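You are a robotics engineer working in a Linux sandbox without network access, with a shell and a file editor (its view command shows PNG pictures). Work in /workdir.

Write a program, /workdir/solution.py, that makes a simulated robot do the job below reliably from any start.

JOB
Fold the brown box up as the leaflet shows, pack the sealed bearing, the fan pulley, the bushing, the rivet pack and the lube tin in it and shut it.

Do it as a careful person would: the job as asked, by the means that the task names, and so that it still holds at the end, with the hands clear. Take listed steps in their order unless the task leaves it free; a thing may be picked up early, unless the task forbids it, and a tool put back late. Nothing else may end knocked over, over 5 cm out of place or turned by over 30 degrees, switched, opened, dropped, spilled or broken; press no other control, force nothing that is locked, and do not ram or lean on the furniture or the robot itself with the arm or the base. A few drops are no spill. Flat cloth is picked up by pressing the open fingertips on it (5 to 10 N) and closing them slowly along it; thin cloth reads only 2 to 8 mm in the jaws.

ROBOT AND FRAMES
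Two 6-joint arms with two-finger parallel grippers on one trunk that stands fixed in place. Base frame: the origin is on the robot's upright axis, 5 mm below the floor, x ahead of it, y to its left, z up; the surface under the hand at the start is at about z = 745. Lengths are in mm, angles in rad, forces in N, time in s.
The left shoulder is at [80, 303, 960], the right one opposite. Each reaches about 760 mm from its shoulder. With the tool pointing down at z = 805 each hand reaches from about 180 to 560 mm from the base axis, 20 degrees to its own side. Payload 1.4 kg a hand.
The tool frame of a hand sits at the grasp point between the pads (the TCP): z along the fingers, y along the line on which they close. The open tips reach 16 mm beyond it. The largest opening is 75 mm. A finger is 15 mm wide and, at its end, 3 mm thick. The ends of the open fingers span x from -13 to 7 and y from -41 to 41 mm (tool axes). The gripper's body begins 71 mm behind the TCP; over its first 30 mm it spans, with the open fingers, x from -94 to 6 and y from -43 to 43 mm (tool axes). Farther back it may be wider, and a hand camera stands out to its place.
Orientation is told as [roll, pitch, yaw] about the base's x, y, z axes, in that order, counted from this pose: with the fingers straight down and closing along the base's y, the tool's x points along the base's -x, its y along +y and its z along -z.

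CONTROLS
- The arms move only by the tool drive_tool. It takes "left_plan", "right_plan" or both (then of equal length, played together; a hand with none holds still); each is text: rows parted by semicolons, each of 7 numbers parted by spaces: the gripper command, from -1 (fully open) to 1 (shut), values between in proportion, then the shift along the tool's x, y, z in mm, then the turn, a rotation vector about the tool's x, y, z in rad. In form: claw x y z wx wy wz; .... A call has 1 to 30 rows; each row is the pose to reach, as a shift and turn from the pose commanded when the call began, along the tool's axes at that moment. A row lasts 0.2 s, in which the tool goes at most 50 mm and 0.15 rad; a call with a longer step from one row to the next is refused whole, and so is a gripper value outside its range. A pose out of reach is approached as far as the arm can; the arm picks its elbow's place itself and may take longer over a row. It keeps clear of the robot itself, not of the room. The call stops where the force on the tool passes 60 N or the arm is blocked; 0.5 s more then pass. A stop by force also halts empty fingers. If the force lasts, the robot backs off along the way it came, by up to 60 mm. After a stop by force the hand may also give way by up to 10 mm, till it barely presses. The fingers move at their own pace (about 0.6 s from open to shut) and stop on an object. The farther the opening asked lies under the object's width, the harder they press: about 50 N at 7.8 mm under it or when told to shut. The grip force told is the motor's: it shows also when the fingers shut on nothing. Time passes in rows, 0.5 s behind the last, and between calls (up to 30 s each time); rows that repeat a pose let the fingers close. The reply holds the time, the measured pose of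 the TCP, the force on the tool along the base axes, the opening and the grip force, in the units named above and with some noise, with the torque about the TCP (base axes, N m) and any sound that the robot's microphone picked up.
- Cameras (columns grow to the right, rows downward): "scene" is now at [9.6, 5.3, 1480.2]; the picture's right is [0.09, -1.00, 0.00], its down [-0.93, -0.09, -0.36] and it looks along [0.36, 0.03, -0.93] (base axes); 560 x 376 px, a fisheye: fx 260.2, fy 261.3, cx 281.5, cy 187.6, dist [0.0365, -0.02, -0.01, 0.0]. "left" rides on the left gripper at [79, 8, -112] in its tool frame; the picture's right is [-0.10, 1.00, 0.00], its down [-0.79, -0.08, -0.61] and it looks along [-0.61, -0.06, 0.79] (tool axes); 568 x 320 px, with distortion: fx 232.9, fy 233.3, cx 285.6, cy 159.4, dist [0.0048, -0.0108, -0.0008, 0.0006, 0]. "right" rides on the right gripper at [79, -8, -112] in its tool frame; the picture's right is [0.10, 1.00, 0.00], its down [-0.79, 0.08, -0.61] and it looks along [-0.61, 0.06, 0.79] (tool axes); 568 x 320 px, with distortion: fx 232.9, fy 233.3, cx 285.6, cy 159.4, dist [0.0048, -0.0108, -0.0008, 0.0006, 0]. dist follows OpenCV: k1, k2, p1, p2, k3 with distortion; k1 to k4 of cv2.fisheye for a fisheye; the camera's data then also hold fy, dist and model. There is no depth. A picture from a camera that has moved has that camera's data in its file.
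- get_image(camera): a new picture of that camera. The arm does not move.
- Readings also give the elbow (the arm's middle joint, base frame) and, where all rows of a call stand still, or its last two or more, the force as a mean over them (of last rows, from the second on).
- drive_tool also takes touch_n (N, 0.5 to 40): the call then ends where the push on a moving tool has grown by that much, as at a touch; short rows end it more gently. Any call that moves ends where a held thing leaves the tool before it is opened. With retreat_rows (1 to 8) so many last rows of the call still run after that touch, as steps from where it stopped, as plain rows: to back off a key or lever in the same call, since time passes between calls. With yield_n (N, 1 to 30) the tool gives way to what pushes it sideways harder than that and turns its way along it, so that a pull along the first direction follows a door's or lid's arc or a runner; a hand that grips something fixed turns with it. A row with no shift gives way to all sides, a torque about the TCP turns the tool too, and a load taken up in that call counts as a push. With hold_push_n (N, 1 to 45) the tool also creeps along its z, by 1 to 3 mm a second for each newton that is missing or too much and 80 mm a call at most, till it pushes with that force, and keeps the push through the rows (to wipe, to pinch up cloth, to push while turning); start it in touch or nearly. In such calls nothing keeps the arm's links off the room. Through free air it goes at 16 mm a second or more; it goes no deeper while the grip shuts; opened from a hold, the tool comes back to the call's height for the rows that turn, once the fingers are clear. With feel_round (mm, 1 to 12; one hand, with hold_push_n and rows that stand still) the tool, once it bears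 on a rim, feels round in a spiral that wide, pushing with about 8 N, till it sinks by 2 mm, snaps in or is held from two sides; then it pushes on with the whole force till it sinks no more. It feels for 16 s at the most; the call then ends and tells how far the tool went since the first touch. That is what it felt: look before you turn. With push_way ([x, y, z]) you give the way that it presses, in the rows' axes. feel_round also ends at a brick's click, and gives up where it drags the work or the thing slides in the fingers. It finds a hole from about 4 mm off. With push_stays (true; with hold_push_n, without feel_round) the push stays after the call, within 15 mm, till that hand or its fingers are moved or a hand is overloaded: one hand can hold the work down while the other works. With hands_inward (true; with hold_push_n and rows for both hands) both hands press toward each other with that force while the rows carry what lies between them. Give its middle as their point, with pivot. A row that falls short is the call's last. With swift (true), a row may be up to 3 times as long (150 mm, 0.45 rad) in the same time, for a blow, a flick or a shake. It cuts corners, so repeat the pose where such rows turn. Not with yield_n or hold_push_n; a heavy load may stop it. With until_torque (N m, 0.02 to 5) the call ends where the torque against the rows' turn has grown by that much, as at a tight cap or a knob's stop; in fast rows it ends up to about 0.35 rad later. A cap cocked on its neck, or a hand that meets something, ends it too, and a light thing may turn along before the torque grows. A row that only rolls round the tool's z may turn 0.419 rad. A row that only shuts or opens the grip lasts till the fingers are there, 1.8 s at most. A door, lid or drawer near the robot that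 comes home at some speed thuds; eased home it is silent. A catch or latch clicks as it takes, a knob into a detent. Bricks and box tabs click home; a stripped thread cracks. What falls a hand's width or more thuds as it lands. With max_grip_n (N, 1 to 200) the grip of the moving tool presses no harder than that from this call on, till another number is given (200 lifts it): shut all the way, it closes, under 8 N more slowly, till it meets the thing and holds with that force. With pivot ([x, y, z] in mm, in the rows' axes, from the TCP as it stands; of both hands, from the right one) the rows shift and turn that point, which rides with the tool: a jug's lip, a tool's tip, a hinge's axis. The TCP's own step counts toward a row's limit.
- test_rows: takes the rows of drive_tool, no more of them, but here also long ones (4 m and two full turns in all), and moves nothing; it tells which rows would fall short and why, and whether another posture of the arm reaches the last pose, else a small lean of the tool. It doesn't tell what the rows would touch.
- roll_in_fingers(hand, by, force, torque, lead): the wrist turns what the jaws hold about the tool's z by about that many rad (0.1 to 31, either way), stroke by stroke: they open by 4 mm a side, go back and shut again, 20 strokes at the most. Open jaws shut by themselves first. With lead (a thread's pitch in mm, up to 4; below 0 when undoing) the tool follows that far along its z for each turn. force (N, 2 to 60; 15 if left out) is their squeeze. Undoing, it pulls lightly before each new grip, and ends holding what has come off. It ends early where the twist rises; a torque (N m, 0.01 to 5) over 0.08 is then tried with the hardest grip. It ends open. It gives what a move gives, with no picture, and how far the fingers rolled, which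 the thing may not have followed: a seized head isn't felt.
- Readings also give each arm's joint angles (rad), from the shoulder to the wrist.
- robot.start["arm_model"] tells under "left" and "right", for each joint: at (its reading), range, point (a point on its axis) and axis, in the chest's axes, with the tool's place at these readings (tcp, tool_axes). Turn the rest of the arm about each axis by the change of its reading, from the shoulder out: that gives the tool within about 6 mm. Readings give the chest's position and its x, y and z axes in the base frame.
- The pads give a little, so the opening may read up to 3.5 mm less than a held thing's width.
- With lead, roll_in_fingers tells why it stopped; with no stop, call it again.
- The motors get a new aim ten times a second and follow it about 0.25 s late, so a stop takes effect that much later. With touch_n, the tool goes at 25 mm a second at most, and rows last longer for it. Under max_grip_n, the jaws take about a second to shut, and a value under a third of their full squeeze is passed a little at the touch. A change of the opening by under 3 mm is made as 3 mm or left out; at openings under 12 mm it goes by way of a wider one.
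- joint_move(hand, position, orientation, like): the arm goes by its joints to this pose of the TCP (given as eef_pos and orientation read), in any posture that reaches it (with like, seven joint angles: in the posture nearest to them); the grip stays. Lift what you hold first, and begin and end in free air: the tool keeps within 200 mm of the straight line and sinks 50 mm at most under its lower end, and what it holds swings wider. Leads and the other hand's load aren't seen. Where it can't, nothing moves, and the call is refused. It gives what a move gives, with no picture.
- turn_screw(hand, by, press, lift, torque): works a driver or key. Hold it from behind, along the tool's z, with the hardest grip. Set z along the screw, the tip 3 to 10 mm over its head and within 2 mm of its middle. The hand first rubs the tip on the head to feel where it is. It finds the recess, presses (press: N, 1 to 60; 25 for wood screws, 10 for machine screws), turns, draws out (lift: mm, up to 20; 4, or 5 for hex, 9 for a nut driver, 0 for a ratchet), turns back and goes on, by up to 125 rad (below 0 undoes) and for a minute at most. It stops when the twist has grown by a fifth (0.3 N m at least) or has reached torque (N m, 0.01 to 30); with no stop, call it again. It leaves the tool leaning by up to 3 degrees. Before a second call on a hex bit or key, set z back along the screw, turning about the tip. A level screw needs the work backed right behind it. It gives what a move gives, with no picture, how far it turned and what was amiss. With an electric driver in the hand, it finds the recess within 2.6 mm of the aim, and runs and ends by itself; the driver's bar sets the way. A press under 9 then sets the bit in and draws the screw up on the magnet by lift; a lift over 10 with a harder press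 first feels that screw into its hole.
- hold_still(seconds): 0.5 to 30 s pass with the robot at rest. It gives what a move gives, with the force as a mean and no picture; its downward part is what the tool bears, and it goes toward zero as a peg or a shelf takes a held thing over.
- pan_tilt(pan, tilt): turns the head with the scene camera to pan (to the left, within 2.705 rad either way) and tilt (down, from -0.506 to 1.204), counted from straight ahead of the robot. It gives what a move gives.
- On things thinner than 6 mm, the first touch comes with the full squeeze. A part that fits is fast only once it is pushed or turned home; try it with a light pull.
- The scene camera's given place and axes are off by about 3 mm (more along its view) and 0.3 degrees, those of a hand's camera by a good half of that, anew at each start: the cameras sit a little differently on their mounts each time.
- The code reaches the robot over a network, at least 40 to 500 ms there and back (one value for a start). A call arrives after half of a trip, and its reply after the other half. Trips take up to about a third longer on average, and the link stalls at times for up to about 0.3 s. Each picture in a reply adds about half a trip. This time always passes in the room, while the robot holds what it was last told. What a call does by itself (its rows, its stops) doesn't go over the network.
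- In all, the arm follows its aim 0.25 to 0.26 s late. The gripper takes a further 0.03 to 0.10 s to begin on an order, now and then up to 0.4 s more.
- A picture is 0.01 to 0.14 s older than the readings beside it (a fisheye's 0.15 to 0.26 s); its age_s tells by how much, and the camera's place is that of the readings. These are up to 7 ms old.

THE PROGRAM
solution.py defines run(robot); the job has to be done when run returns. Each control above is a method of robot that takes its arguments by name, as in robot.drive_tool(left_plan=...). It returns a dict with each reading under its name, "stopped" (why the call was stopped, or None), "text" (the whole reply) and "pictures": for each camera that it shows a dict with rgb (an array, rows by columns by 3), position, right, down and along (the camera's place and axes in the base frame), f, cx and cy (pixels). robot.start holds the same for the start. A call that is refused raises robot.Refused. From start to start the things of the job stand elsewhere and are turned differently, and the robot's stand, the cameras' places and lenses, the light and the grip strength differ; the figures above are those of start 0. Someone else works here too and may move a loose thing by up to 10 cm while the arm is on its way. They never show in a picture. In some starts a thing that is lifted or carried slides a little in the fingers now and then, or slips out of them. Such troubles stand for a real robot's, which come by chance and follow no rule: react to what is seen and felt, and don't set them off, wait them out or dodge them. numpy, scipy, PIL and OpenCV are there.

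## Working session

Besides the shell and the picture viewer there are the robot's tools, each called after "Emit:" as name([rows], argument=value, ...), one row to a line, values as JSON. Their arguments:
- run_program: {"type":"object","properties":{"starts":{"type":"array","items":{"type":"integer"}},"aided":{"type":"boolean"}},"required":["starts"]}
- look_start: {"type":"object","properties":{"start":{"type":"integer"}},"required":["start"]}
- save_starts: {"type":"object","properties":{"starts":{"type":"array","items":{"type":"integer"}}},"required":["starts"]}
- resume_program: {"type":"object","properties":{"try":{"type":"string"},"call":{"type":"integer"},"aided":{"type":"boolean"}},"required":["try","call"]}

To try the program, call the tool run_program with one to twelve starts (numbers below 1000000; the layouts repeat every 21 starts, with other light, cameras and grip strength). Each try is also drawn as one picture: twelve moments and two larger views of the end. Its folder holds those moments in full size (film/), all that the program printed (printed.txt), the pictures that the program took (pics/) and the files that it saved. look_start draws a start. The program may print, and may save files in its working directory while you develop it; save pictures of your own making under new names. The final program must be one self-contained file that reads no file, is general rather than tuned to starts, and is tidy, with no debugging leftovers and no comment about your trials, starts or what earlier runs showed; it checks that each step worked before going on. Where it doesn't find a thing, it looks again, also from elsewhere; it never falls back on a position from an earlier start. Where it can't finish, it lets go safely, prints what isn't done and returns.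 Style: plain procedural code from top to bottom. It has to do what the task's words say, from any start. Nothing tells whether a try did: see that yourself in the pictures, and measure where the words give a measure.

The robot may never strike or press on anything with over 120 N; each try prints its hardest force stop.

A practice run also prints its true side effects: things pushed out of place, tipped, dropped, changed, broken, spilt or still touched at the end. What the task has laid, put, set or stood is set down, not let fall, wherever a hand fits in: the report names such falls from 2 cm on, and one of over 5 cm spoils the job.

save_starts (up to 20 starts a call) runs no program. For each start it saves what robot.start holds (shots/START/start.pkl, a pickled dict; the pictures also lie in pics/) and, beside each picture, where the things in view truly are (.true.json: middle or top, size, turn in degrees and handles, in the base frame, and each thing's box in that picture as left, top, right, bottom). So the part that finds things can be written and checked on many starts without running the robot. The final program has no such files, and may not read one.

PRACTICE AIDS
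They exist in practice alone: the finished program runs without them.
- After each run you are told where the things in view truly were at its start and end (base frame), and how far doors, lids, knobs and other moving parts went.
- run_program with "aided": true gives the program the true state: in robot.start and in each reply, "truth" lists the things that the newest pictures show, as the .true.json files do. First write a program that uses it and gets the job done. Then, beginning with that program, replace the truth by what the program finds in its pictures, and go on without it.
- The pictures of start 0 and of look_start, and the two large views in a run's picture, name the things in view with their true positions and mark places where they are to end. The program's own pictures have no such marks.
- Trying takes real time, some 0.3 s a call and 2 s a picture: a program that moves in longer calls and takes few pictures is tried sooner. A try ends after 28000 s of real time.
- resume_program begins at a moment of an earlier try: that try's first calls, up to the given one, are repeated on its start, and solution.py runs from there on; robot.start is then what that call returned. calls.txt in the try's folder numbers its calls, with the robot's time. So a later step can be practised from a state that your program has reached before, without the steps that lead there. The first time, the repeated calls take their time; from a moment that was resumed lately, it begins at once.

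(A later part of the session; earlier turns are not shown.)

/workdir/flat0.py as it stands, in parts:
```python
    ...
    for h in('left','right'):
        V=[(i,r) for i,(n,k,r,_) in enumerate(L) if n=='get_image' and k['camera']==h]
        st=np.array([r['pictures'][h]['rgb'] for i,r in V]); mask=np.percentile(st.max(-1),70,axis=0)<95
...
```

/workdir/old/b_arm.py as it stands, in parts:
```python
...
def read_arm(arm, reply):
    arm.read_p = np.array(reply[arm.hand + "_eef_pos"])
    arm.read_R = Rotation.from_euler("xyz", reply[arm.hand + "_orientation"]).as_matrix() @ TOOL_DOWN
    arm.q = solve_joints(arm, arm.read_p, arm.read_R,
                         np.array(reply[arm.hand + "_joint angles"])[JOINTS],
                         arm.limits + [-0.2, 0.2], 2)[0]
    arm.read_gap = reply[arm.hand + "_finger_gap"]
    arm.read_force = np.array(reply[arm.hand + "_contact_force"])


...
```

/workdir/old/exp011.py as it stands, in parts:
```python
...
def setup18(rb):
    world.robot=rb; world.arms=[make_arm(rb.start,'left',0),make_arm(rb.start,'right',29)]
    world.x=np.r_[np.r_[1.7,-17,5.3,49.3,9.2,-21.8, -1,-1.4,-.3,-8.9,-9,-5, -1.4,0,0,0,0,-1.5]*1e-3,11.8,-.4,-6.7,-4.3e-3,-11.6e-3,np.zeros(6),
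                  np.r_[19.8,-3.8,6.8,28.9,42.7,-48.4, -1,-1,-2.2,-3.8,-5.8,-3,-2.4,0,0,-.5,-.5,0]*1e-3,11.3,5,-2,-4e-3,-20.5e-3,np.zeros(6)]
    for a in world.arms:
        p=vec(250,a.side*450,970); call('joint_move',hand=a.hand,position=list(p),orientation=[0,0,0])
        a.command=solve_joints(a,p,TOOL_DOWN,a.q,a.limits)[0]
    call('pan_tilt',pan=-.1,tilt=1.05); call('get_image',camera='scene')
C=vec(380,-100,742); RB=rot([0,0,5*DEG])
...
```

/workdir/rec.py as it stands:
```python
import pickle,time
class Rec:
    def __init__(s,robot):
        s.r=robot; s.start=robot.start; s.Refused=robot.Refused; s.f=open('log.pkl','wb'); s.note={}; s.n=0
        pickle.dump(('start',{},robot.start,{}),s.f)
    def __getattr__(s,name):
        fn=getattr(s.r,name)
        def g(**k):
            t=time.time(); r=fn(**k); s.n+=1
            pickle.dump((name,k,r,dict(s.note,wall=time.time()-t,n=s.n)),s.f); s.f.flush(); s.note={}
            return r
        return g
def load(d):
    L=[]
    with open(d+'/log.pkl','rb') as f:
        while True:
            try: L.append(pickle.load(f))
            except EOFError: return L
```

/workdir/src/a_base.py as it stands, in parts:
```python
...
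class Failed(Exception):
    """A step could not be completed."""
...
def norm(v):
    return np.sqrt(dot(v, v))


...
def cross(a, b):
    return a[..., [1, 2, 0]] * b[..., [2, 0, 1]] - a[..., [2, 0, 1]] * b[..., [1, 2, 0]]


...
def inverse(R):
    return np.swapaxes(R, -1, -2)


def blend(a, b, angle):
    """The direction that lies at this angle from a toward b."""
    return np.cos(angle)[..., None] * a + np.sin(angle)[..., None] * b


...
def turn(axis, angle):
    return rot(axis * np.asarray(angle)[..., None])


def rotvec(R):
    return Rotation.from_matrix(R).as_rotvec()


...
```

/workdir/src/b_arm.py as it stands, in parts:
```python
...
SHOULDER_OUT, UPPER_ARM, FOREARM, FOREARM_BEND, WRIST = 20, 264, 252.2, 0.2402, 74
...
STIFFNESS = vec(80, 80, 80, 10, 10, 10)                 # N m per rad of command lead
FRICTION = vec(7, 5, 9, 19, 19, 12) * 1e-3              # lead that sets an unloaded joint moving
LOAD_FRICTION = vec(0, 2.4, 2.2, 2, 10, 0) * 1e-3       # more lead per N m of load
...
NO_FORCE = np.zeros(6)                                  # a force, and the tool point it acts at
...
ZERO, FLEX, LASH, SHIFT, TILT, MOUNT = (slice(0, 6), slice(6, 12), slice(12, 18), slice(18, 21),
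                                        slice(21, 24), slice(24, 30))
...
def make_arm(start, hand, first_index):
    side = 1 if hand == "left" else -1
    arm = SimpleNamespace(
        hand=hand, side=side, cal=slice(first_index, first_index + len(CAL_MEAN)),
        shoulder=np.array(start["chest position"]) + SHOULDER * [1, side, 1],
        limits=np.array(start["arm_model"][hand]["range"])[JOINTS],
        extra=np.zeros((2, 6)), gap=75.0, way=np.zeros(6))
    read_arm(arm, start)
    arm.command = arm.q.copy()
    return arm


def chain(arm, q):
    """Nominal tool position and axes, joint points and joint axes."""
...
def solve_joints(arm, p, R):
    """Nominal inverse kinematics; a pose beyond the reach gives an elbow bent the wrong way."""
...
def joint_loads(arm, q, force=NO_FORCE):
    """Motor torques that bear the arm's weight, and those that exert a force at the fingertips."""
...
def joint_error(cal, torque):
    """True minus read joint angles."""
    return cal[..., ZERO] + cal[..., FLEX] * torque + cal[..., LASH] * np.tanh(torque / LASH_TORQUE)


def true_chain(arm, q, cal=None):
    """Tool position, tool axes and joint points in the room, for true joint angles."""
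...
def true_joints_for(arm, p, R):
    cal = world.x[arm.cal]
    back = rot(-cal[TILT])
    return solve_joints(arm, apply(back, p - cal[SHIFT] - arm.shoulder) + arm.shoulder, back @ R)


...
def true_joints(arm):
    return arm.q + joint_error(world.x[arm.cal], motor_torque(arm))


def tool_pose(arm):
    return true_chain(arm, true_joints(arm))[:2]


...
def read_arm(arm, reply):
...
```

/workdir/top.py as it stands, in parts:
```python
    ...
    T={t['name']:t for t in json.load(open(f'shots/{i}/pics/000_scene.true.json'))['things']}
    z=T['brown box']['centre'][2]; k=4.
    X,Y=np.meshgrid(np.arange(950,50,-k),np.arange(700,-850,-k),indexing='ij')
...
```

```bash
cd /workdir && cat > src/c_box.py <<'E'
# ---------------------------------------------------------------- box model

CARD = 3.0


def panel(name, parent, hinge, outward, outline):
    outline = np.c_[outline, np.zeros(len(outline))]
    if cross(outline, np.roll(outline, -1, 0))[:, 2].sum() < 0:
        outline = outline[::-1]
    hinge = vec(*hinge, 0)
    return SimpleNamespace(name=name, parent=parent, hinge=hinge, outward=outward, outline=outline,
                           axis=cross(outward, EZ), width=((outline - hinge) @ outward).max())


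def blank_panels():
    """The panels of the flat blank, each after the one that it hangs on."""
    def whole(*half):
        return list(half) + [(-x, y) for x, y in half[::-1]]

    panels = [
        panel("floor", None, (0, 0), EY, whole((101.5, -91.5), (101.5, 91.5))),
        panel("front wall", "floor", (0, -91.5), -EY, whole((103, -91.5), (103, -139.5))),
        panel("wall top", "front wall", (0, -139.5), -EY, whole((99.5, -139.5), (99.5, -146.4))),
        panel("inner wall", "wall top", (0, -146.4), -EY, whole((99.5, -146.4), (98, -192.7))),
        panel("back wall", "floor", (0, 91.5), EY, whole((101, 91.5), (101, 139.6))),
        panel("lid", "back wall", (0, 139.6), EY, whole((96.5, 139.6), (96.5, 312.6))),
        panel("flap", "lid", (0, 312.6), EY, whole((90.5, 312.6), (79, 352.5)))]
    for side, sign in (("left", -1), ("right", 1)):
        for name, parent, hinge, outward, outline in (
                ("side", "floor", (101.5, 0), EX,
                 [(101.5, -88.2), (149.6, -88.2), (149.6, 88.2), (101.5, 88.2)]),
                ("front ear", side + " side", (127, -88.2), -EY,
                 [(105.5, -88.2), (105.5, -146), (139, -146), (148.7, -127), (148.7, -88.2)]),
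                ("back ear", side + " side", (126, 88.2), EY,
                 [(104.5, 88.2), (104.5, 144), (138, 144), (147.3, 125), (147.3, 88.2)]),
                ("wing", "lid", (96.5, 240), EX,
                 [(96.5, 145), (108, 151), (121, 163), (135.5, 190), (135.5, 292), (96.5, 307)])):
            panels.append(panel(side + " " + name, parent, vec(*hinge) * [sign, 1],
                                outward * [sign, 1, 1], np.array(outline) * [sign, 1]))
    for index, item in enumerate(panels):
        item.index = index
    return {item.name: item for item in panels}


PANELS = blank_panels()

# The estimated state: both arms' calibration, the head camera's error, the box pose, its creases.
HEAD, BOX, CREASES = slice(60, 66), slice(66, 70), slice(70, 70 + len(PANELS))


def crease(name):
    """Where a panel's angle is kept in the state."""
    return CREASES.start + PANELS[name].index


def box_pose(x=None):
    x = world.x if x is None else x
    return x[..., BOX][..., :3], turn(EZ, x[..., BOX][..., 3])


def box_point(*point):
    origin, R = box_pose()
    return origin + R @ vec(*point)


def panel_frames(x):
    """For each panel, the shift and turn that take it from the flat blank to its place."""
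    frames = {"floor": box_pose(x)}
    for item in list(PANELS.values())[1:]:
        shift, R = frames[item.parent]
        turned = R @ turn(item.axis, x[..., crease(item.name)])
        frames[item.name] = shift + (R - turned) @ item.hinge, turned
    return frames


def hinge_frame(name, x=None):
    """A crease's middle and axis, the direction of its panel when flat, and the parent's normal."""
    item = PANELS[name]
    shift, R = panel_frames(world.x if x is None else x)[item.parent]
    return shift + R @ item.hinge, R @ item.axis, R @ item.outward, R[:, 2]


def with_angles(angles):
    x = world.x.copy()
    for name, angle in angles.items():
        x[crease(name)] = angle
    return x


E
cat > src/d_room.py <<'E'
# ---------------------------------------------------------------- clearance

# Balls that cover a finger (y counted from its pad) and the rest of a hand, in the tool frame.
FINGER_BALLS = vec((1, 2, 11, 5), (1, 5, -8, 6), (-20, 5, -10, 6), (-2, 9, -32, 9), (-22, 9, -32, 9),
                   (-44, 9, -35, 9), (-6, 17, -60, 13), (-44, 17, -60, 13), (-80, 17, -66, 13))
HAND_BALLS = vec(*[(x, y, -89, 20) for x in (-13, -44, -75) for y in (-24, 24)],
                 (-44, 0, -122, 35), (12, 0, -125, 18), (48, 0, -125, 14), (88, 0, -120, 26))
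LINK_BALLS = [(4, 4, 0, 38), (3, 4, 0.5, 38), (3, 3, 0, 42), (2, 3, 0.75, 48), (2, 3, 0.5, 55),
              (2, 3, 0.25, 55), (2, 2, 0, 55), (1, 2, 0.6, 50)]
FINGER_COUNT = 2 * len(FINGER_BALLS)
BALL_RADII = np.r_[FINGER_BALLS[:, 3], FINGER_BALLS[:, 3], HAND_BALLS[:, 3], vec(*LINK_BALLS)[:, 3]]


def block(centre, half, R=np.eye(3), pad=0.0):
    return np.r_[centre, half, pad, R.ravel()]


BODY_BLOCKS = [block((0, 0, 700), (160, 400, 193), pad=15), block((0, 0, 1200), (60, 70, 400), pad=20)]


def arm_balls(arm, q, gap):
    p, R, points = true_chain(arm, q)
    finger = FINGER_BALLS[:, :3] + EY * (gap + 0 * q[..., 0])[..., None, None] / 2
    hand = np.concatenate([finger, finger * [1, -1, 1], 0 * finger[..., :1, :] + HAND_BALLS[:, :3]], -2)
    links = np.stack([points[..., a, :] * (1 - t) + points[..., b, :] * t for a, b, t, _ in LINK_BALLS], -2)
    return np.concatenate([hand @ inverse(R) + p[..., None, :], links], -2)


def card_blocks(x=None):
    blocks = []
    for name, (shift, R) in panel_frames(world.x if x is None else x).items():
        low, high = PANELS[name].outline.min(0), PANELS[name].outline.max(0)
        blocks.append(block(shift + R @ (low + high) / 2, (high - low + CARD * EZ) / 2, R))
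    return blocks


def table_height():
    return world.x[BOX][2] - CARD / 2


def table_block():
    return block((0, 0, table_height() - 200), (2000, 2000, 200))


def part_blocks(but=None):
    return [block(part.centre, part.size / 2, turn(EZ, part.yaw))
            for part in world.parts.values() if part is not but]


def fixed_blocks():
    return BODY_BLOCKS + world.furniture


def other(arm):
    return world.arms[arm is world.arms[0]]


def arm_blocks(arm, q=None):
    """An arm as an obstacle, with the margin that the robot keeps between its two arms."""
    balls = arm_balls(arm, true_joints(arm) if q is None else q, arm.gap)
    return [block(centre, (0, 0, 0), pad=radius + 15) for centre, radius in zip(balls, BALL_RADII)]


def distance(points, blocks):
    """How far each point is from the nearest block."""
    nearest = np.full(points.shape[:-1], 1e4)
    for item in blocks:
        over = np.abs((points - item[:3]) @ item[7:].reshape(3, 3)) - item[3:6]
        outside = np.maximum(over, 0)
        depth = np.minimum(np.maximum(np.maximum(over[..., 0], over[..., 1]), over[..., 2]), 0)
        nearest = np.minimum(nearest, np.sqrt(np.einsum("...i,...i", outside, outside)) + depth - item[6])
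    return nearest


def clearance(arm, q, gap, blocks, touched=()):
    """The least room around an arm. Its fingers may meet the touched blocks."""
    balls = arm_balls(arm, q, gap)
    room = distance(balls, blocks)
    room[..., FINGER_COUNT:] = np.minimum(room[..., FINGER_COUNT:],
                                          distance(balls[..., FINGER_COUNT:, :], touched))
    return (room - BALL_RADII).min(-1)


def joint_margin(arm, q):
    """The least angle left to a joint's stop or to a stretched elbow."""
    read = q - world.x[arm.cal][ZERO]
    low = np.maximum(arm.limits[:, 0], [-2, -2, FOREARM_BEND + 0.25, -2, 0.15, -3])
    high = np.minimum(arm.limits[:, 1], [2, 3, 3, 2, np.pi - 0.15, 3])
    return np.minimum(read - low, high - read).min(-1)


def stack(paths):
    """Paths of equal length as arrays of positions, axes, gaps and forces."""
    return [np.array([[point[k] for point in path] for path in paths], float) for k in range(4)]


def rate(arm, keys, costs, blocks, touched=(), keep=60):
    """Rate stacked key poses by their room at the joints and around the arm; under 0 is unusable."""
    p, R, gap, force = keys
    q = true_joints_for(arm, p, R)
    ease = (joint_margin(arm, q).min(-1) - 0.05) / 0.2
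    ease[np.abs(np.diff(q, axis=-2)).max((-1, -2), initial=0) > 2.2] = -1
    rating = np.full(ease.shape, -1.0)
    order = np.argsort(costs - np.minimum(ease, 1), kind="stable")
    order = order[ease[order] > 0]
    for first in range(0, len(order), keep):
        some = order[first:first + keep]
        if rating.max() >= min(ease[some[0]], 1) - costs[some[0]] + 2:
            break
        aim = q[some] + joint_loads(arm, q[some], force[some])[1] / STIFFNESS
        worst = np.minimum.reduce([
            ease[some], (joint_margin(arm, aim).min(-1) - 0.04) / 0.15,
            (clearance(arm, q[some], gap[some], blocks, touched).min(-1) - 2) / 20,
            clearance(arm, aim, gap[some], BODY_BLOCKS).min(-1) / 10])
        rating[some] = np.where(worst > 0, np.maximum(np.minimum(worst, 1) - costs[some] + 2, 0.01), -1)
    return rating


def choose(options, keys_of, cost_of, what, arms=None, blocks=(), touched=None):
    """The best arm and option for a motion whose key poses depend on the option."""
    keys, costs = stack([keys_of(*option) for option in options]), vec(*[cost_of(*o) for o in options])
    touched = card_blocks() if touched is None else touched
    arms = arms or world.arms
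    ratings = np.array([rate(arm, keys, costs, fixed_blocks() + list(blocks), touched + [table_block()])
                        for arm in arms])
    if ratings.max() < 0:
        raise Failed("no arm has room to " + what)
    which, best = np.unravel_index(ratings.argmax(), ratings.shape)
    log("choose", what, arms[which].hand, np.round(options[best], 2).tolist(), round(ratings.max() - 2, 2))  # DEV
    return arms[which], options[best]


E
cat > src/e_move.py <<'E'
# ---------------------------------------------------------------- motion

REST_JOINTS = vec(-0.15, -0.45, 2.25, 1.25, np.pi / 2, 0)


def call(name, **arguments):
    reply = getattr(world.robot, name)(**arguments)
    if "left_eef_pos" in reply:
        for arm in world.arms:
            read_arm(arm, reply)
    world.last = reply  # DEV
    return reply


def friction_lead(arm, load, way):
    """How far the command has to run ahead for each joint to move the given way."""
    learnt = np.where(way > 0, arm.extra[0], arm.extra[1])
    return way * (FRICTION + LOAD_FRICTION * np.abs(load)) + learnt


def plan_commands(arm, joints, gaps, forces):
    """Joint commands that allow for friction, sag and the force to be exerted."""
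    at, way, run, ways = true_joints(arm), arm.way, np.zeros(6), []
    for q in joints:
        moving = np.abs(q - at) > 0.0015
        run = np.where(moving, np.where(np.sign(q - at) == way, run, 0) + np.abs(q - at), run)
        way = np.where(moving, np.sign(q - at), way)
        at = np.where(moving, q, at)
        ways.append(way)
    weight, push = joint_loads(arm, joints, forces)
    lead = friction_lead(arm, weight + push, np.array(ways)) + push / STIFFNESS
    read = joints - joint_error(world.x[arm.cal], weight + STIFFNESS * lead)
    low = np.maximum(arm.limits[:, 0] + 0.01, [-3, -3, FOREARM_BEND + 0.1, -3, 0, -3])
    commands = np.c_[np.clip(read + lead, low, arm.limits[:, 1] - 0.01), gaps]
    return SimpleNamespace(commands=commands, way=way, run=run, read=read[-1])


def send_rows(arms, commands, **options):
    """Play joint commands (rows by arms by 7) in one call."""
    plans = {}
    for k, arm in enumerate(arms):
        (p0, R0), (p, R) = chain(arm, arm.command)[:2], chain(arm, commands[:, k, :6])[:2]
        rows = np.c_[np.clip(1 - commands[:, k, 6] / 37.5, -1, 1), (p - p0) @ R0, rotvec(R0.T @ R)]
        plans[arm.hand + "_plan"] = ";".join(" ".join("%.5f" % v for v in row) for row in rows)
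    reply = call("drive_tool", **plans, **options)
    for k, arm in enumerate(arms):
        arm.command, arm.gap = commands[-1, k, :6], commands[-1, k, 6]
    if reply["stopped"] or any("out of reach" in key for key in reply):
        log("CUT", reply["text"][:300])  # DEV
        for arm in arms:
            arm.command, arm.in_step = arm.q.copy(), False
        raise Failed("a move was cut short")


def play_joints(tracks, hold=0, free=False, **options):
    """Follow (arm, joints, gaps, forces) tracks together. Free moves also teach the joint friction."""
    arms = [track[0] for track in tracks]
    plans = [plan_commands(*track) for track in tracks]
    count = max(len(plan.commands) for plan in plans)
    knots = np.stack([np.vstack([np.r_[arm.command, arm.gap],
                                 plan.commands[np.minimum(np.arange(count), len(plan.commands) - 1)]])
                      for arm, plan in zip(arms, plans)], 1)
    size = np.abs(np.diff(knots[..., :6], axis=0)).max((1, 2)) / 0.2
    for k, arm in enumerate(arms):
        p, R = chain(arm, knots[:, k, :6])[:2]
        size = np.maximum.reduce([size, norm(np.diff(p, axis=0)) / 47,
                                  norm(rotvec(inverse(R[:-1]) @ R[1:])) / 0.142])
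    rows = np.concatenate([np.linspace(a, b, int(s) + 2)[1:] for a, b, s in zip(knots, knots[1:], size)]
                          + [knots[-1:]] * hold)
    for first in range(0, len(rows), 30):
        send_rows(arms, rows[first:first + 30], **options)
    for arm, plan in zip(arms, plans):
        arm.way = plan.way
        if free:
            change = 0.4 * np.clip(plan.read - arm.q, -0.02, 0.02) * (plan.run > 0.03)
            arm.extra = arm.extra + [change * (plan.way > 0), change * (plan.way < 0)]


def track(arm, path):
    p, R, gaps, forces = (values[0] for values in stack([path]))
    joints = true_joints_for(arm, p, R)
    if joint_margin(arm, joints).min() < -0.2:
        raise Failed("a pose is out of the %s arm's reach" % arm.hand)
    return arm, joints, gaps, forces


def play(arm, path, **options):
    """Follow a path of (position, axes, gap, force) points, one every 0.2 s."""
    play_joints([track(arm, path)], **options)
    arm.aim = path[-1]


def place(point, R, tool, gap, force=np.zeros(3)):
    """The path point that has this point of the tool at that point of the room."""
    return point - R @ tool, R, gap, np.r_[force, tool]


def between(start, end, count):
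    turning = rotvec(end[1] @ start[1].T)
    return [(start[0] + (end[0] - start[0]) * t, rot(turning * t) @ start[1],
             start[2] + (end[2] - start[2]) * t, start[3] + (end[3] - start[3]) * t)
            for t in np.arange(1, count + 1) / count]


def through(start, points, step):
    """A path from a start (left out) through the points, in steps of about this length."""
    path = [start]
    for end in points:
        last = path[-1]
        size = max(norm(end[0] - last[0]), 80 * norm(rotvec(end[1] @ last[1].T))) / step
        path += between(last, end, int(max(size, norm(end[3][:3] - last[3][:3]) / 9)) + 1)
    return path[1:]


def here(arm):
    return (*tool_pose(arm), arm.gap, NO_FORCE)


def shifted(point, shift, gap=None):
    return point[0] + shift, point[1], point[2] if gap is None else gap, np.r_[0, 0, 0, point[3][3:]]


def move(arm, *points, step=15.0, **options):
    play(arm, through(arm.aim, points, step), **options)


def settle(arm, point, within=1.5):
    """Come to a point in free air, and nudge the command till the tool is truly there."""
    move(arm, point, step=10, hold=2, free=True)
    goal = true_joints_for(arm, *point[:2])
    for _ in range(3):
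        if norm(tool_pose(arm)[0] - point[0]) < within:
            break
        error = goal - true_joints(arm)
        wrong = np.abs(error) > vec(1.5, 1.5, 1.5, 3, 4, 10) * 1e-3
        reverse = wrong & (np.sign(error) != arm.way)
        arm.way = np.where(wrong, np.sign(error), arm.way)
        lead = friction_lead(arm, joint_loads(arm, arm.q)[0], arm.way)
        command = np.where(reverse, arm.q + lead, arm.command) + error * wrong
        send_rows([arm], np.array([[np.r_[command, arm.gap]]] * 2))


def joint_line(knots, step):
    return np.concatenate([np.linspace(a, b, int(np.abs(b - a).max() / step) + 2)[1:]
                           for a, b in zip(knots, knots[1:])])


def find_route(arm, start, goal, gap, blocks):
    """Joint-space corners of a clear route; near its ends it may pass as close as they lie."""
    ends = np.array([start, goal])
    room, tips = clearance(arm, ends, gap, blocks), true_chain(arm, ends)[0]

    def clear(a, b):
        q = joint_line([a, b], 0.04)
        away = norm(true_chain(arm, q)[0][:, None] - tips)
        wanted = np.minimum((np.minimum(room, 12) - 4 + 0.2 * away).min(1), 25 + arm.load_size)
        return (clearance(arm, q, gap, blocks) > wanted).all()

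    if clear(start, goal):
        return [start, goal]
    lifts = [np.zeros(6), vec(0, -0.2, 0.05, 0.1, 0, 0), vec(0, -0.45, 0.15, 0.15, 0, 0)]
    firsts, lasts = ([q for q in (np.clip(end + lift, *(arm.limits + [0.15, -0.15]).T) for lift in lifts)
                      if clear(end, q)] for end in ends)
    random = np.random.default_rng(0)
    for spread in (0, 0.2, 0.4, 0.7):
        vias = start + (goal - start) * random.uniform(0.2, 0.8, (60, 1)) \
            + spread * (random.normal(size=(60, 6)) - [0, 1.2, 0, 0, 0, 0])
        vias = vias[(joint_margin(arm, vias) > 0.1) & (clearance(arm, vias, gap, blocks) > 30)]
        middles = [[q] for q in sorted(vias, key=lambda q: norm(q - ends).sum())[:12]] if spread else [[]]
        for middle, first, last in product(middles, firsts, lasts):
            knots = [first] + middle + [last]
            if all(clear(a, b) for a, b in zip(knots, knots[1:])):
                return [start] + knots + [goal]
    raise Failed("the %s arm has no clear route" % arm.hand)


def travel_joints(arm, goal, gap=None):
    gap = arm.gap if gap is None else gap
    blocks = fixed_blocks() + card_blocks() + part_blocks(arm.load) + [table_block()] + arm_blocks(other(arm))
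    joints = joint_line(find_route(arm, true_joints(arm), goal, max(gap, arm.read_gap), blocks), 0.01)
    p, R = true_chain(arm, joints)[:2]
    steps = np.maximum.reduce([norm(np.diff(p, axis=0)) / 40, np.abs(np.diff(joints, axis=0)).max(1) / 0.16,
                               norm(np.diff(R, axis=0).reshape(-1, 9)) / 0.17])
    rows = np.r_[np.nonzero(np.diff(np.floor(np.r_[0, np.cumsum(steps)] + 0.5)))[0], -1]
    play_joints([(arm, joints[rows], np.full(len(rows), gap), NO_FORCE)], hold=1, free=True)
    arm.aim = (p[-1], R[-1], gap, NO_FORCE)


def travel(arm, point):
    """Go to a point in free air by a clear route."""
    travel_joints(arm, true_joints_for(arm, *point[:2]), point[2])


def rest(arm):
    if np.abs(true_joints(arm) - REST_JOINTS).max() > 0.15:
        travel_joints(arm, REST_JOINTS)


def take_control(arm):
    """Make the robot's own idea of the commanded pose known, by commanding the present one."""
    p, R = arm.read_p + 5 * EZ, arm.read_R
    call("joint_move", hand=arm.hand, position=p.tolist(),
         orientation=Rotation.from_matrix(R @ TOOL_DOWN).as_euler("xyz").tolist())
    arm.command, arm.in_step = solve_joints(arm, p, R), True
    arm.aim = here(arm)


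E
cat > src/h_fold.py <<'E'
# ---------------------------------------------------------------- folding

PRESS, PINCH = 28.0, 16.0


def hand_axes(closing, pitch=0.0, down=-EZ):
    """Tool axes with the jaws along a direction and the body leaning toward the camera's side."""
    z = blend(down, -cross(closing, down), pitch)
    return np.stack([cross(closing, z), closing, z], -1)


def fingertip(y=0.0, pitch=1.0):
    """The lowest point of a finger whose pad is at this y, in the tool frame."""
    return vec(1 + 6 * np.clip(pitch / 0.1, -1, 1), y, 16)


def pinch_point(name, inside, along, flip, pitch, roll, gap, press=0.0):
    """One fingertip stands on the card inside a crease; the other finger is beyond the crease."""
    hinge, axis, outward, up = hinge_frame(name)
    R = turn(axis, roll) @ hand_axes(flip * outward, pitch)
    return place(hinge + along * axis - inside * outward + CARD / 2 * up, R,
                 fingertip(-flip * gap / 2, pitch), gap, -press * EZ)


def raise_panel(name, width, inside, rolls, alongs=(0,)):
    """Ratchet a panel up: pinch it against a fingertip inside the crease, and roll about that tip."""
    def keys(along, flip, pitch):
        def at(*state):
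            return pinch_point(name, inside, along, flip, pitch, *state)
        return [shifted(at(0, 75), 60 * EZ), at(-2 * DEG, 75, PRESS), at(max(rolls), 70, PRESS),
                at(max(rolls), 20, PRESS)]

    arm, option = choose(list(product(alongs, (1, -1), np.arange(-20, 41, 10) * DEG)), keys,
                         lambda along, flip, pitch: abs(along) / 200 + abs(pitch - 0.2) / 2,
                         "fold the " + name, blocks=part_blocks())

    def at(roll, gap, press=0.0, order=None):
        p, R, _, force = pinch_point(name, inside, *option, roll, gap, press)
        return p, R, gap if order is None else order, force

    rest(other(arm))
    travel(arm, shifted(at(-2 * DEG, 75), 60 * EZ))
    settle(arm, shifted(at(-2 * DEG, 75), 6 * EZ))
    move(arm, at(-2 * DEG, 75), at(-2 * DEG, 75, 4), at(-2 * DEG, 75, PRESS), step=3)
    level = -2 * DEG
    for roll in rolls:
        play(arm, [at(level, 75, PRESS, 0)], max_grip_n=PINCH)
        gaps = [arm.read_gap]
        for part in (0.5, 1):
            move(arm, at(roll * part, arm.read_gap, PRESS, 0), step=6)
            gaps.append(arm.read_gap)
        move(arm, at(roll, arm.read_gap, PRESS, 0), step=6)
        show(arm, "stroke %s" % gaps, fingertip(-option[1] * arm.read_gap / 2, option[2]))  # DEV
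        move(arm, at(roll, arm.read_gap, PRESS), at(0, 75, PRESS), step=8)
        show(arm, "  rest", fingertip(-option[1] * arm.read_gap / 2, option[2]))  # DEV
        level = 0
    move(arm, at(0, 75), shifted(at(0, 75), 70 * EZ))
    return arm


E
sed -i 's/extra=np.zeros((2, 6)), gap=75.0, way=np.zeros(6))/extra=np.zeros((2, 6)), gap=75.0, way=np.zeros(6), load=None, load_size=0.0)/' src/b_arm.py
cat > dev.py <<'E'
import glob,os,pickle
D=os.path.dirname(os.path.abspath(__file__))
for f in sorted(glob.glob(D+'/src/*.py')): exec(compile(open(f).read(),f,'exec'))
np.set_printoptions(suppress=True,precision=1,linewidth=200)
SH={'left side':'Ls','right side':'Rs','left front ear':'Lfe','right front ear':'Rfe','left back ear':'Lbe','right back ear':'Rbe','front wall':'F','wall top':'T','inner wall':'I','back wall':'B','lid':'Lid','lid flap':'Fl','left lid wing':'Lw','right lid wing':'Rw'}
MY={v:k.replace('lid flap','flap').replace('lid wing','wing') for k,v in SH.items()}
def tr(r):
    o={}
    for t in r.get('truth',[]):
        if 'now' in t and t['name'][10:] in SH: o[SH[t['name'][10:]]]=t['now']
        if t['name']=='brown box': o['box']=(*t['centre'],t['yaw'],t['tilt'])
    return o
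_seen={}
def trs(r,all=False):
    o=[]
    for k,v in sorted(tr(r).items()):
        v=tuple(int(a) for a in v) if k=='box' else round(v)
        if all or _seen.get(k,0)!=v: o.append(f'{k}={v}'.replace(' ',''))
        _seen[k]=v
    return ' '.join(o)
log=print
def show(a,tag='',t=vec(7,0,16)):
    p,R=tool_pose(a); c,Rb=box_pose()
    print(tag,'tip',Rb.T@(p+R@t-c),'z',np.round(np.degrees(np.arcsin(Rb.T@R[:,2]))[:2]),'F',np.round(Rb.T@np.array(world.last.get(a.hand+'_contact_force',[0,0,0]))),trs(world.last))
def truth_update(cams=('scene',)):
    for cam in cams:
        r=call('get_image',camera=cam); t=tr(r)
        for k,v in t.items():
            if k=='box': world.x[BOX]=*v[:3],v[3]*DEG
            else: world.x[crease(MY[k])]=v*DEG
        s=trs(r)
        if s: print('T',s)
def save(tag):
    pickle.dump({k:v for k,v in vars(world).items() if k not in('robot','last')},open(f'ck_{tag}.pkl','wb')); print('CK',tag,'calls',world.robot.n,'t',world.robot.t)
def restore(rb,f):
    vars(world).update(pickle.load(open(glob.glob(D+'/runs/'+f.replace('/','*/ck_')+'.pkl')[0],'rb'))); world.robot=rb
def setup18(rb):
    world.robot=rb; world.arms=[make_arm(rb.start,'left',0),make_arm(rb.start,'right',30)]
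    world.x=np.r_[np.r_[1.7,-17,5.3,49.3,9.2,-21.8, -1,-1.4,-.3,-8.9,-9,-5, -1.4,0,0,0,0,-1.5]*1e-3,11.8,-.4,-6.7,-4.3e-3,-11.6e-3,np.zeros(7),
                  np.r_[19.8,-3.8,6.8,28.9,42.7,-48.4, -1,-1,-2.2,-3.8,-5.8,-3,-2.4,0,0,-.5,-.5,0]*1e-3,11.3,5,-2,-4e-3,-20.5e-3,np.zeros(7),np.zeros(6),380,-100,742,5*DEG,np.zeros(15)]
    world.parts={n:SimpleNamespace(centre=vec(*c),size=vec(*s),yaw=y*DEG) for n,c,s,y in(('b',(631,-260,748),(52,52,15),0),('p',(410,-363,751),(56,56,21),0),('u',(295,-346,749),(37,37,17),0),('r',(462,314,750),(64,41,20),-128),('t',(443,445,750),(48,48,20),0))}
    world.furniture=[block((740,30,840),(90,220,100))]
    for a in world.arms: take_control(a)
    for a in world.arms: rest(a)
    call('pan_tilt',pan=-.1,tilt=1.05); truth_update()
E
python3 - <<'E'
import re
s=open('/workdir/rec.py').read()
s=s.replace("s.n=0","s.n=0; s.t=0").replace("s.n+=1","s.n+=1; s.t=r.get('time',s.t)")
open('/workdir/rec.py','w').write(s)
E
cat > exp.py <<'E'
from dev import *
def run(rb):
    setup18(rb); L,R=world.arms
    print(trs(world.last,1))
    A=hand_axes(blend(EX,EY,20*DEG),35*DEG); t=fingertip(); B=box_point
    travel(L,place(B(0,40,60),A,t,75))
    move(L,place(B(0,40,8),A,t,75)); move(L,place(B(0,40,1.5),A,t,75),place(B(0,40,1.5),A,t,75,-6*EZ),place(B(60,40,1.5),A,t,75,-6*EZ+2*EX),step=4)
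    move(L,place(B(60,40,60),A,t,75)); rest(L); truth_update(); save('dragged')
    for n in('right side','left side'):
        a=raise_panel(n,48,23,[32*DEG,30*DEG,27*DEG,27*DEG],(-40,0,40)); truth_update((a.hand,'scene'))
    save('sides')
E
python3 - <<'E'
import sys; sys.path.insert(0,'/workdir')
from dev import *
s=pickle.load(open('shots/18/start.pkl','rb'))
world.arms=[make_arm(s,'left',0),make_arm(s,'right',30)]; world.x=np.zeros(85)
a=world.arms[0]; print(chain(a,REST_JOINTS)[0],chain(a,REST_JOINTS)[2],clearance(a,REST_JOINTS,75,BODY_BLOCKS))
E
```

```text
[194.  320.3 957.2] [[  60.   300.   960. ]
 [  79.8  303.   960. ]
 [ -33.8  285.8 1197.7]
 [ 215.6  323.5 1200.5]
 [ 222.3  324.5 1126.8]
 [ 222.3  324.5 1126.8]] 40.103522339281945
```

Emit:
run_program(starts=[18], aided=true)

```text
start 18: the program crashed; ended at 43 s after 22 calls; force stops 0; side effects: spares box is still touched; picture: runs/013_start18/film.png
truly, at the start (base frame, mm): brown box middle [380.0, -100.0, 742.0], turned 5.0 degrees; sealed bearing middle [631.0, -260.0, 748.0], turned 115.0 degrees; brown box inside top [380.0, -98.0, 743.0], turned 5.0 degrees; fan pulley middle [410.0, -363.0, 751.0], turned 34.0 degrees; bushing middle [295.0, -346.0, 749.0], turned -121.0 degrees; rivet pack middle [462.0, 314.0, 750.0], turned -128.0 degrees; lube tin middle [443.0, 445.0, 750.0], turned -180.0 degrees; brown box wall top middle [393.0, -243.0, 742.0], turned to -0.0 degrees (shut 90.0, open 0.0); brown box inner wall middle [395.0, -270.0, 742.0], turned to 0.0 degrees (shut 90.0, open 0.0); brown box lid middle [361.0, 125.0, 742.0], turned to 0.0 degrees (shut 90.0, open 0.0); brown box front wall middle [390.0, -216.0, 742.0], turned to -0.0 degrees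 (shut 90.0, open 0.0); brown box back wall middle [371.0, 15.0, 742.0], turned to -0.0 degrees (shut 90.0, open 0.0); brown box left lid wing middle [246.0, 119.0, 742.0], turned to 0.0 degrees (shut 90.0, open 0.0); brown box left front ear middle [265.0, -228.0, 742.0], turned to -0.0 degrees (shut 90.0, open 0.0); brown box left back ear middle [246.0, 4.0, 742.0], turned to 0.0 degrees (shut 90.0, open 0.0); brown box lid flap middle [352.0, 231.0, 742.0], turned to 0.0 degrees (shut 90.0, open 0.0)
truly, at the end (base frame, mm): brown box middle [446.0, -99.0, 742.0], turned 6.0 degrees; sealed bearing middle [631.0, -260.0, 748.0], turned 115.0 degrees; brown box inside top [445.0, -97.0, 743.0], turned 6.0 degrees; fan pulley middle [410.0, -363.0, 751.0], turned 34.0 degrees; bushing middle [295.0, -346.0, 749.0], turned -121.0 degrees; rivet pack middle [462.0, 314.0, 750.0], turned -128.0 degrees; lube tin middle [443.0, 445.0, 750.0], turned -180.0 degrees; brown box right side middle [571.0, -86.0, 742.0], turned to 0.1 degrees (shut 90.0, open 0.0); brown box front wall middle [458.0, -214.0, 742.0], turned to 0.0 degrees (shut 90.0, open 0.0); brown box right front ear middle [583.0, -203.0, 742.0], turned to 0.1 degrees (shut 90.0, open 0.0); brown box back wall middle [433.0, 16.0, 742.0], turned to 0.0 degrees (shut 90.0, open 0.0); brown box right back ear middle [558.0, 29.0, 742.0], turned to 0.1 degrees (shut 90.0, open 0.0); brown box wall top middle [461.0, -241.0, 742.0], turned to -0.0 degrees (shut 90.0, open 0.0); brown box inner wall middle [463.0, -268.0, 742.0], turned to -0.0 degrees (shut 90.0, open 0.0); brown box left side middle [321.0, -112.0, 742.0], turned to 0.0 degrees (shut 90.0, open 0.0); brown box left front ear middle [333.0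, -229.0, 742.0], turned to 0.0 degrees (shut 90.0, open 0.0)
truly, parts that move: brown box wall top turns from 90 (shut) to 0 (open) degrees: -0 at the start, -0 to -0 on the way, -0 at the end; brown box inner wall turns from 90 (shut) to 0 (open) degrees: 0 at the start, 0 to 0 on the way, -0 at the end; brown box lid turns from 90 (shut) to 0 (open) degrees: 0 at the start, 0 to 0 on the way, 0 at the end; brown box front wall turns from 90 (shut) to 0 (open) degrees: -0 at the start, -0 to -0 on the way, 0 at the end; brown box back wall turns from 90 (shut) to 0 (open) degrees: -0 at the start, -0 to -0 on the way, 0 at the end; brown box left lid wing turns from 90 (shut) to 0 (open) degrees: 0 at the start, 0 to 0 on the way, 0 at the end; brown box left front ear turns from 90 (shut) to 0 (open) degrees: -0 at the start, -0 to -0 on the way, 0 at the end; brown box left back ear turns from 90 (shut) to 0 (open) degrees: 0 at the start, 0 to 0 on the way, 0 at the end
T box=(380,-100,742,5,0)
F=0 Fl=0 I=0 Lbe=0 Lfe=0 Lid=0 Ls=0 Lw=0 T=0 box=(380,-100,742,5,0)
T box=(445,-94,742,5,0)
CK dragged calls 12 t 23.1
choose fold the right side right [0.0, -1.0, 0.52] 0.61
CUT time: 42.8
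left_eef_pos: [206.8, 319.5, 954.7]
left_orientation: [-0.016, -0.127, 0.176]
left_contact_force: [-0.2, -0.2, 0.2]
left_wrist_torque: [-0.04, -0.03, 0.02]
left_finger_gap: 75.0
left_grip_force: 0.0
left_joint angles: [-0.154, -0.435, 0.0, 2.248, 1.199, 1.559, 0.023]
left_elbow: [-30.0, 2
Traceback (most recent call last):
  File "solution.py", line 5, in run
    exp.run(rec.Rec(robot))
    ~~~~~~~^^^^^^^^^^^^^^^^
  File "/workdir/exp.py", line 10, in run
    a=raise_panel(n,48,23,[32*DEG,30*DEG,27*DEG,27*DEG],(-40,0,40)); truth_update((a.hand,'scene'))
  File "/workdir/src/h_fold.py", line 52, in raise_panel
    move(arm, at(roll, arm.read_gap, PRESS, 0), step=6)
    ~~~~^^^^^^^^^^^^^^^^^^^^^^^^^^^^^^^^^^^^^^^^^^^^^^^
  File "/workdir/src/e_move.py", line 124, in move
    play(arm, through(arm.aim, points, step), **options)
    ~~~~^^^^^^^^^^^^^^^^^^^^^^^^^^^^^^^^^^^^^^^^^^^^^^^^
  File "/workdir/src/e_move.py", line 89, in play
    play_joints([track(arm, path)], **options)
    ~~~~~~~~~~~^^^^^^^^^^^^^^^^^^^^^^^^^^^^^^^
  File "/workdir/src/e_move.py", line 71, in play_joints
    send_rows(arms, rows[first:first + 30], **options)
    ~~~~~~~~~^^^^^^^^^^^^^^^^^^^^^^^^^^^^^^^^^^^^^^^^^
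  File "/workdir/src/e_move.py", line 52, in send_rows
    raise Failed("a move was cut short")
dev.Failed: a move was cut short
```

```bash
cd /workdir && cat > lg.py <<'E'
import sys,glob,rec
from dev import *
d=sorted(glob.glob(f'runs/{sys.argv[1]}*'))[-1]; L=rec.load(d)
a,b=[int(v) if v else None for v in sys.argv[2].split(':')]
for i,(n,k,r,_) in list(enumerate(L))[a:b]:
    s=f"{i} {n[:5]} t={r.get('time')} "
    for h in('left','right'):
        if h+'_plan' in k:
            s+=f"{h[0]} n={k[h+'_plan'].count(';')+1} p={np.array(r[h+'_eef_pos']).round()} g={r[h+'_finger_gap']} G={r[h+'_grip_force']} F={np.array(r[h+'_contact_force']).round()} "
            if len(sys.argv)>3: s+=str(np.array(r[h+'_joint angles'])[JOINTS].round(2).tolist())
    print(s,r.get('stopped') or '',[(q[:30],r[q]) for q in r if 'reach' in q or 'sound' in q or 'heard' in q] or '',trs(r))
E
python3 lg.py 013 13: q
```

```text
13 drive t=27.6 r n=17 p=[568. -85. 822.] g=75.0 G=0.0 F=[-6. -2. -0.] [0.3, 1.23, 0.55, 1.19, 1.0, -1.26]   box=(445,-94,742,5,0)
14 drive t=30.1 r n=9 p=[556. -88. 767.] g=75.0 G=0.1 F=[1. 0. 2.] [0.3, 1.26, 0.7, 1.05, 0.99, -1.25]   box=(447,-93,742,6,0)
15 drive t=31.4 r n=2 p=[558. -87. 769.] g=75.0 G=0.0 F=[7. 1. 0.] [0.3, 1.25, 0.72, 1.04, 1.0, -1.25]   box=(449,-92,742,6,0)
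16 drive t=32.5 r n=2 p=[556. -88. 769.] g=75.0 G=0.1 F=[ 2. -0. -0.] [0.3, 1.24, 0.72, 1.04, 1.0, -1.25]   box=(448,-92,742,6,0)
17 drive t=33.6 r n=2 p=[557. -88. 772.] g=75.0 G=0.1 F=[ 2.  1. -1.] [0.3, 1.24, 0.72, 1.05, 1.01, -1.25]   
18 drive t=35.7 r n=7 p=[563. -91. 755.] g=74.9 G=0.1 F=[ 0.  0. 28.] [0.29, 1.26, 0.76, 0.97, 1.0, -1.28]   box=(454,-90,742,7,0)
19 drive t=36.6 r n=1 p=[563. -88. 757.] g=73.5 G=11.5 F=[-5.  0. 27.] [0.3, 1.26, 0.75, 0.98, 1.03, -1.28]   box=(455,-90,742,7,0)
20 drive t=38.5 r n=6 p=[538. -91. 761.] g=47.7 G=0.1 F=[ 2.  1. 26.] [0.34, 0.9, 1.48, 0.36, 1.09, -1.25]   
21 drive t=40.8 r n=4 p=[504. -99. 749.] g=0.0 G=11.9 F=[-0.  1. 25.] [0.38, 0.75, 1.96, -0.18, 1.18, -1.25]   box=(454,-95,742,6,0)
22 drive t=42.8 r n=4 p=[ 503. -100.  763.] g=0.0 G=11.3 F=[-3. -2.  4.] [0.38, 0.7, 2.05, -0.3, 1.19, -1.25] stopped in row 4 (right hand): the arm was blocked (hand on something outside); the commanded pose is now the measured one  box=(445,-99,742,6,0)
```

```bash
cd /workdir && cat > sync.py <<'E'
import sys,glob,rec
from dev import *
d=sorted(glob.glob(f'runs/{sys.argv[1]}*'))[-1]; L=rec.load(d); s=pickle.load(open('shots/18/start.pkl','rb'))
A={h:make_arm(s,h,0) for h in('left','right')}; C={}
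for i,(n,k,r,_) in enumerate(L):
    for h,a in A.items():
        if n=='joint_move' and k['hand']==h: C[h]=(vec(*k['position']),Rotation.from_euler('xyz',k['orientation']).as_matrix()@TOOL_DOWN)
        elif h+'_plan' in k:
            v=vec(*k[h+'_plan'].split(';')[-1].split()); p,R=C[h]; C[h]=(p+R@v[1:4],R@rot(v[4:]))
        else: continue
        read_arm(a,r); p,R,P,X=chain(a,a.q)
        tq=cross(X,p-P)@vec(*r[h+'_contact_force'])*1e-3+X@vec(*r[h+'_wrist_torque'])
        print(i,h[0],C[h][0].round(),a.read_p.round(),'lead',((solve_joints(a,*C[h])-a.q)*1e3).round(),'fromF',(-tq/STIFFNESS*1e3).round())
E
python3 sync.py 013
```

```text
1 l [326.  78. 957.] [326.  79. 952.] lead [  0.   0. -20.  18.  -1.  -2.] fromF [  3.  -4. -10. -47. -18.   7.]
2 r [ 350. -254.  956.] [ 349. -254.  951.] lead [  0.   0. -20.  18.   0.   0.] fromF [  2.  -6. -10. -29. -17.   5.]
3 l [208. 319. 952.] [206. 318. 954.] lead [-17.  -9.  13. -22. -18. -23.] fromF [ 0.  0.  3.  9. -3. -5.]
4 r [ 196. -312.  957.] [ 199. -315.  960.] lead [-10. -11.  19.  -3. -24. -10.] fromF [-2.  2. 10. 48. 20. -8.]
7 l [371. -78. 822.] [366. -68. 822.] lead [  1.  23. -23. -27. -22. -12.] fromF [ -5.  -4. -12. -68.  15. -15.]
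8 l [367. -61. 760.] [368. -62. 770.] lead [ -7.  22.  16. -41. -19.  11.] fromF [-0.  7.  5. 14. -3. -1.]
9 l [426. -36. 735.] [436. -58. 767.] lead [-11.  53.   3.  46.  25. -28.] fromF [ -5.  18.  -3. -51.  42. -20.]
10 l [438. -65. 850.] [440. -62. 834.] lead [  9. -29. -18.  39.   1.  -6.] fromF [ -0. -11.  -8. -17.  -2.  -2.]
11 l [198. 323. 953.] [207. 320. 955.] lead [-10. -12.  14.  21.  21.  12.] fromF [-2.  3. 10. 46. 21. -2.]
13 r [561. -80. 812.] [568. -85. 822.] lead [  6.  28. -14.  19. -23. -10.] fromF [  -4.  -14.  -20. -157.   -4.  -28.]
14 r [546. -83. 748.] [556. -88. 767.] lead [  9.  28.  25. -25. -14.  12.] fromF [ 2. 15. 10. 28.  2.  6.]
15 r [562. -84. 782.] [558. -87. 769.] lead [  9. -40.  25. -21.  23.  10.] fromF [ 12.  19.  25. 160. -14.  30.]
16 r [553. -88. 784.] [556. -88. 769.] lead [  8. -39.  15.  21.  24.  10.] fromF [  7.   3.   7.  56. -13.  18.]
17 r [564. -85. 796.] [557. -88. 772.] lead [  7. -35. -28.  24.  16.   6.] fromF [-0. -1.  5. 55.  1. 15.]
18 r [ 522. -130.  646.] [563. -91. 755.] lead [ -5. 179.  58. -50. 138. -49.] fromF [ -2. 179.  90.  17. 169. -37.]
19 r [ 518. -134.  650.] [563. -88. 757.] lead [  3. 177.  52. -15. 182. -28.] fromF [-13. 164.  73. -74. 179. -46.]
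20 r [ 444. -148.  659.] [538. -91. 761.] lead [  3. 155. 105. 113. 145.  11.] fromF [ -3. 162.  97. 194. 121.   2.]
21 r [ 362. -166.  650.] [504. -99. 749.] lead [  2. 145.  98. 316.  71.  44.] fromF [ -4. 148.  91. 337.  63.  53.]
22 r [ 322. -174.  645.] [ 503. -100.  763.] lead [ 15. 189. 108. 400.  52. 104.] fromF [  2.  12.  -4. -18.   3.  -6.]
```

```bash
cd /workdir && python3 lg.py 011 14:45 q | grep -v get_i | cut -c1-170
```

```text
14 drive t=33.8 r n=6 p=[ 315. -116.  760.] g=75.0 G=0.0 F=[-0. -1. 12.] [0.55, 0.42, 2.29, 0.21, 1.22, -1.03]   box=(440,-97,742,6,0)
15 drive t=39.5 r n=1 p=[ 316. -116.  760.] g=67.2 G=6.4 F=[-1. -1. 14.] [0.55, 0.42, 2.29, 0.21, 1.22, -1.03]   box=(438,-97,742,6,0)
16 drive t=41.1 r n=4 p=[ 335. -117.  766.] g=55.9 G=0.1 F=[-1. -0. 13.] [0.47, 0.6, 1.96, 0.6, 1.12, -1.11]   box=(448,-95,742,6,0)
17 drive t=42.7 r n=4 p=[ 347. -116.  765.] g=29.0 G=0.1 F=[-1. -0. 12.] [0.42, 0.85, 1.58, 1.01, 1.03, -1.19]   box=(440,-97,742,5,0)
19 drive t=44.5 r n=4 p=[ 340. -114.  782.] g=74.6 G=0.0 F=[ 1.  2. -1.] [0.42, 0.82, 1.57, 1.07, 1.0, -1.19]   box=(444,-96,742,5,0)
20 drive t=47.0 r n=9 p=[ 374. -132.  829.] g=74.6 G=0.0 F=[-0.  0. -2.] [0.37, 0.79, 1.4, 1.27, 1.06, -1.25]   
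22 drive t=50.1 r n=11 p=[ 321. -110.  762.] g=74.6 G=0.1 F=[ 1. -1.  2.] [0.71, 0.56, 2.05, 0.48, 1.53, -0.88]   
23 drive t=52.1 r n=6 p=[ 320. -110.  755.] g=74.6 G=0.1 F=[-1.  1. 15.] [0.72, 0.57, 2.06, 0.45, 1.53, -0.88]   box=(445,-97,742,5,0)
24 drive t=57.8 r n=1 p=[ 321. -110.  755.] g=68.8 G=10.5 F=[-2.  0. 17.] [0.71, 0.57, 2.06, 0.45, 1.53, -0.88]   box=(444,-97,742,5,0)
25 drive t=59.8 r n=4 p=[ 339. -109.  762.] g=55.6 G=0.1 F=[-1. -0. 14.] [0.62, 0.73, 1.74, 0.8, 1.39, -0.98]   box=(451,-95,742,4,0)
26 drive t=61.4 r n=4 p=[ 350. -108.  761.] g=28.9 G=0.0 F=[-1. -1. 12.] [0.56, 0.98, 1.36, 1.18, 1.28, -1.09]   box=(442,-95,742,3,0)
28 drive t=63.1 r n=4 p=[ 351. -108.  778.] g=74.9 G=0.0 F=[ 1.  0. -1.] [0.55, 0.94, 1.36, 1.22, 1.28, -1.1]   box=(458,-92,742,5,0)
29 drive t=65.6 r n=8 p=[ 375. -108.  827.] g=74.9 G=0.0 F=[-4. -2.  0.] [0.53, 0.94, 1.14, 1.44, 1.3, -1.12]   
31 drive t=69.6 r n=15 p=[ 336. -107.  768.] g=74.9 G=0.0 F=[1. 0. 2.] [0.55, 0.45, 2.2, 0.27, 1.22, -1.02]   
32 drive t=71.7 r n=7 p=[ 330. -109.  756.] g=74.8 G=0.0 F=[-1. -1. 24.] [0.55, 0.48, 2.21, 0.25, 1.22, -1.02]   
33 drive t=77.5 r n=1 p=[ 331. -109.  756.] g=69.2 G=13.5 F=[-0. -1. 24.] [0.55, 0.48, 2.21, 0.24, 1.22, -1.02]   box=(456,-92,742,5,0)
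34 drive t=79.5 r n=4 p=[ 345. -110.  766.] g=67.6 G=12.5 F=[-3.  1. 24.] [0.47, 0.65, 1.87, 0.66, 1.11, -1.09]   Ls=22 box=(458,-92,742,5,0)
35 drive t=81.2 r n=4 p=[ 358. -110.  771.] g=63.2 G=13.2 F=[-2. -0. 25.] [0.42, 0.9, 1.47, 1.1, 1.02, -1.18]   Ls=46
37 drive t=83.2 r n=5 p=[ 356. -109.  787.] g=75.0 G=0.1 F=[ 0.  0. -2.] [0.41, 0.88, 1.45, 1.15, 1.0, -1.18]   Ls=19 box=(459,-92,742,5,0)
38 drive t=85.5 r n=8 p=[ 384. -125.  837.] g=75.0 G=0.1 F=[-1.  0. -2.] [0.36, 0.86, 1.27, 1.37, 1.04, -1.23]   
40 hold_ t=91.4    
41 hold_ t=112.1    
42 drive t=115.7 r n=12 p=[ 278. -109.  832.] g=24.9 G=0.0 F=[ 2.  1. -1.] [0.85, -0.11, 2.73, -0.14, 1.6, -0.85]   
43 drive t=120.2 l n=19 p=[476. -36. 771.] g=75.0 G=0.1 F=[1. 0. 1.] [0.58, 0.84, 1.67, -0.1, 1.12, -0.46]   
44 drive t=121.5 l n=3 p=[477. -38. 769.] g=75.0 G=0.0 F=[-0. -1.  2.] [0.58, 0.85, 1.68, -0.13, 1.12, -0.46]   box=(459,-93,742,5,0)
```

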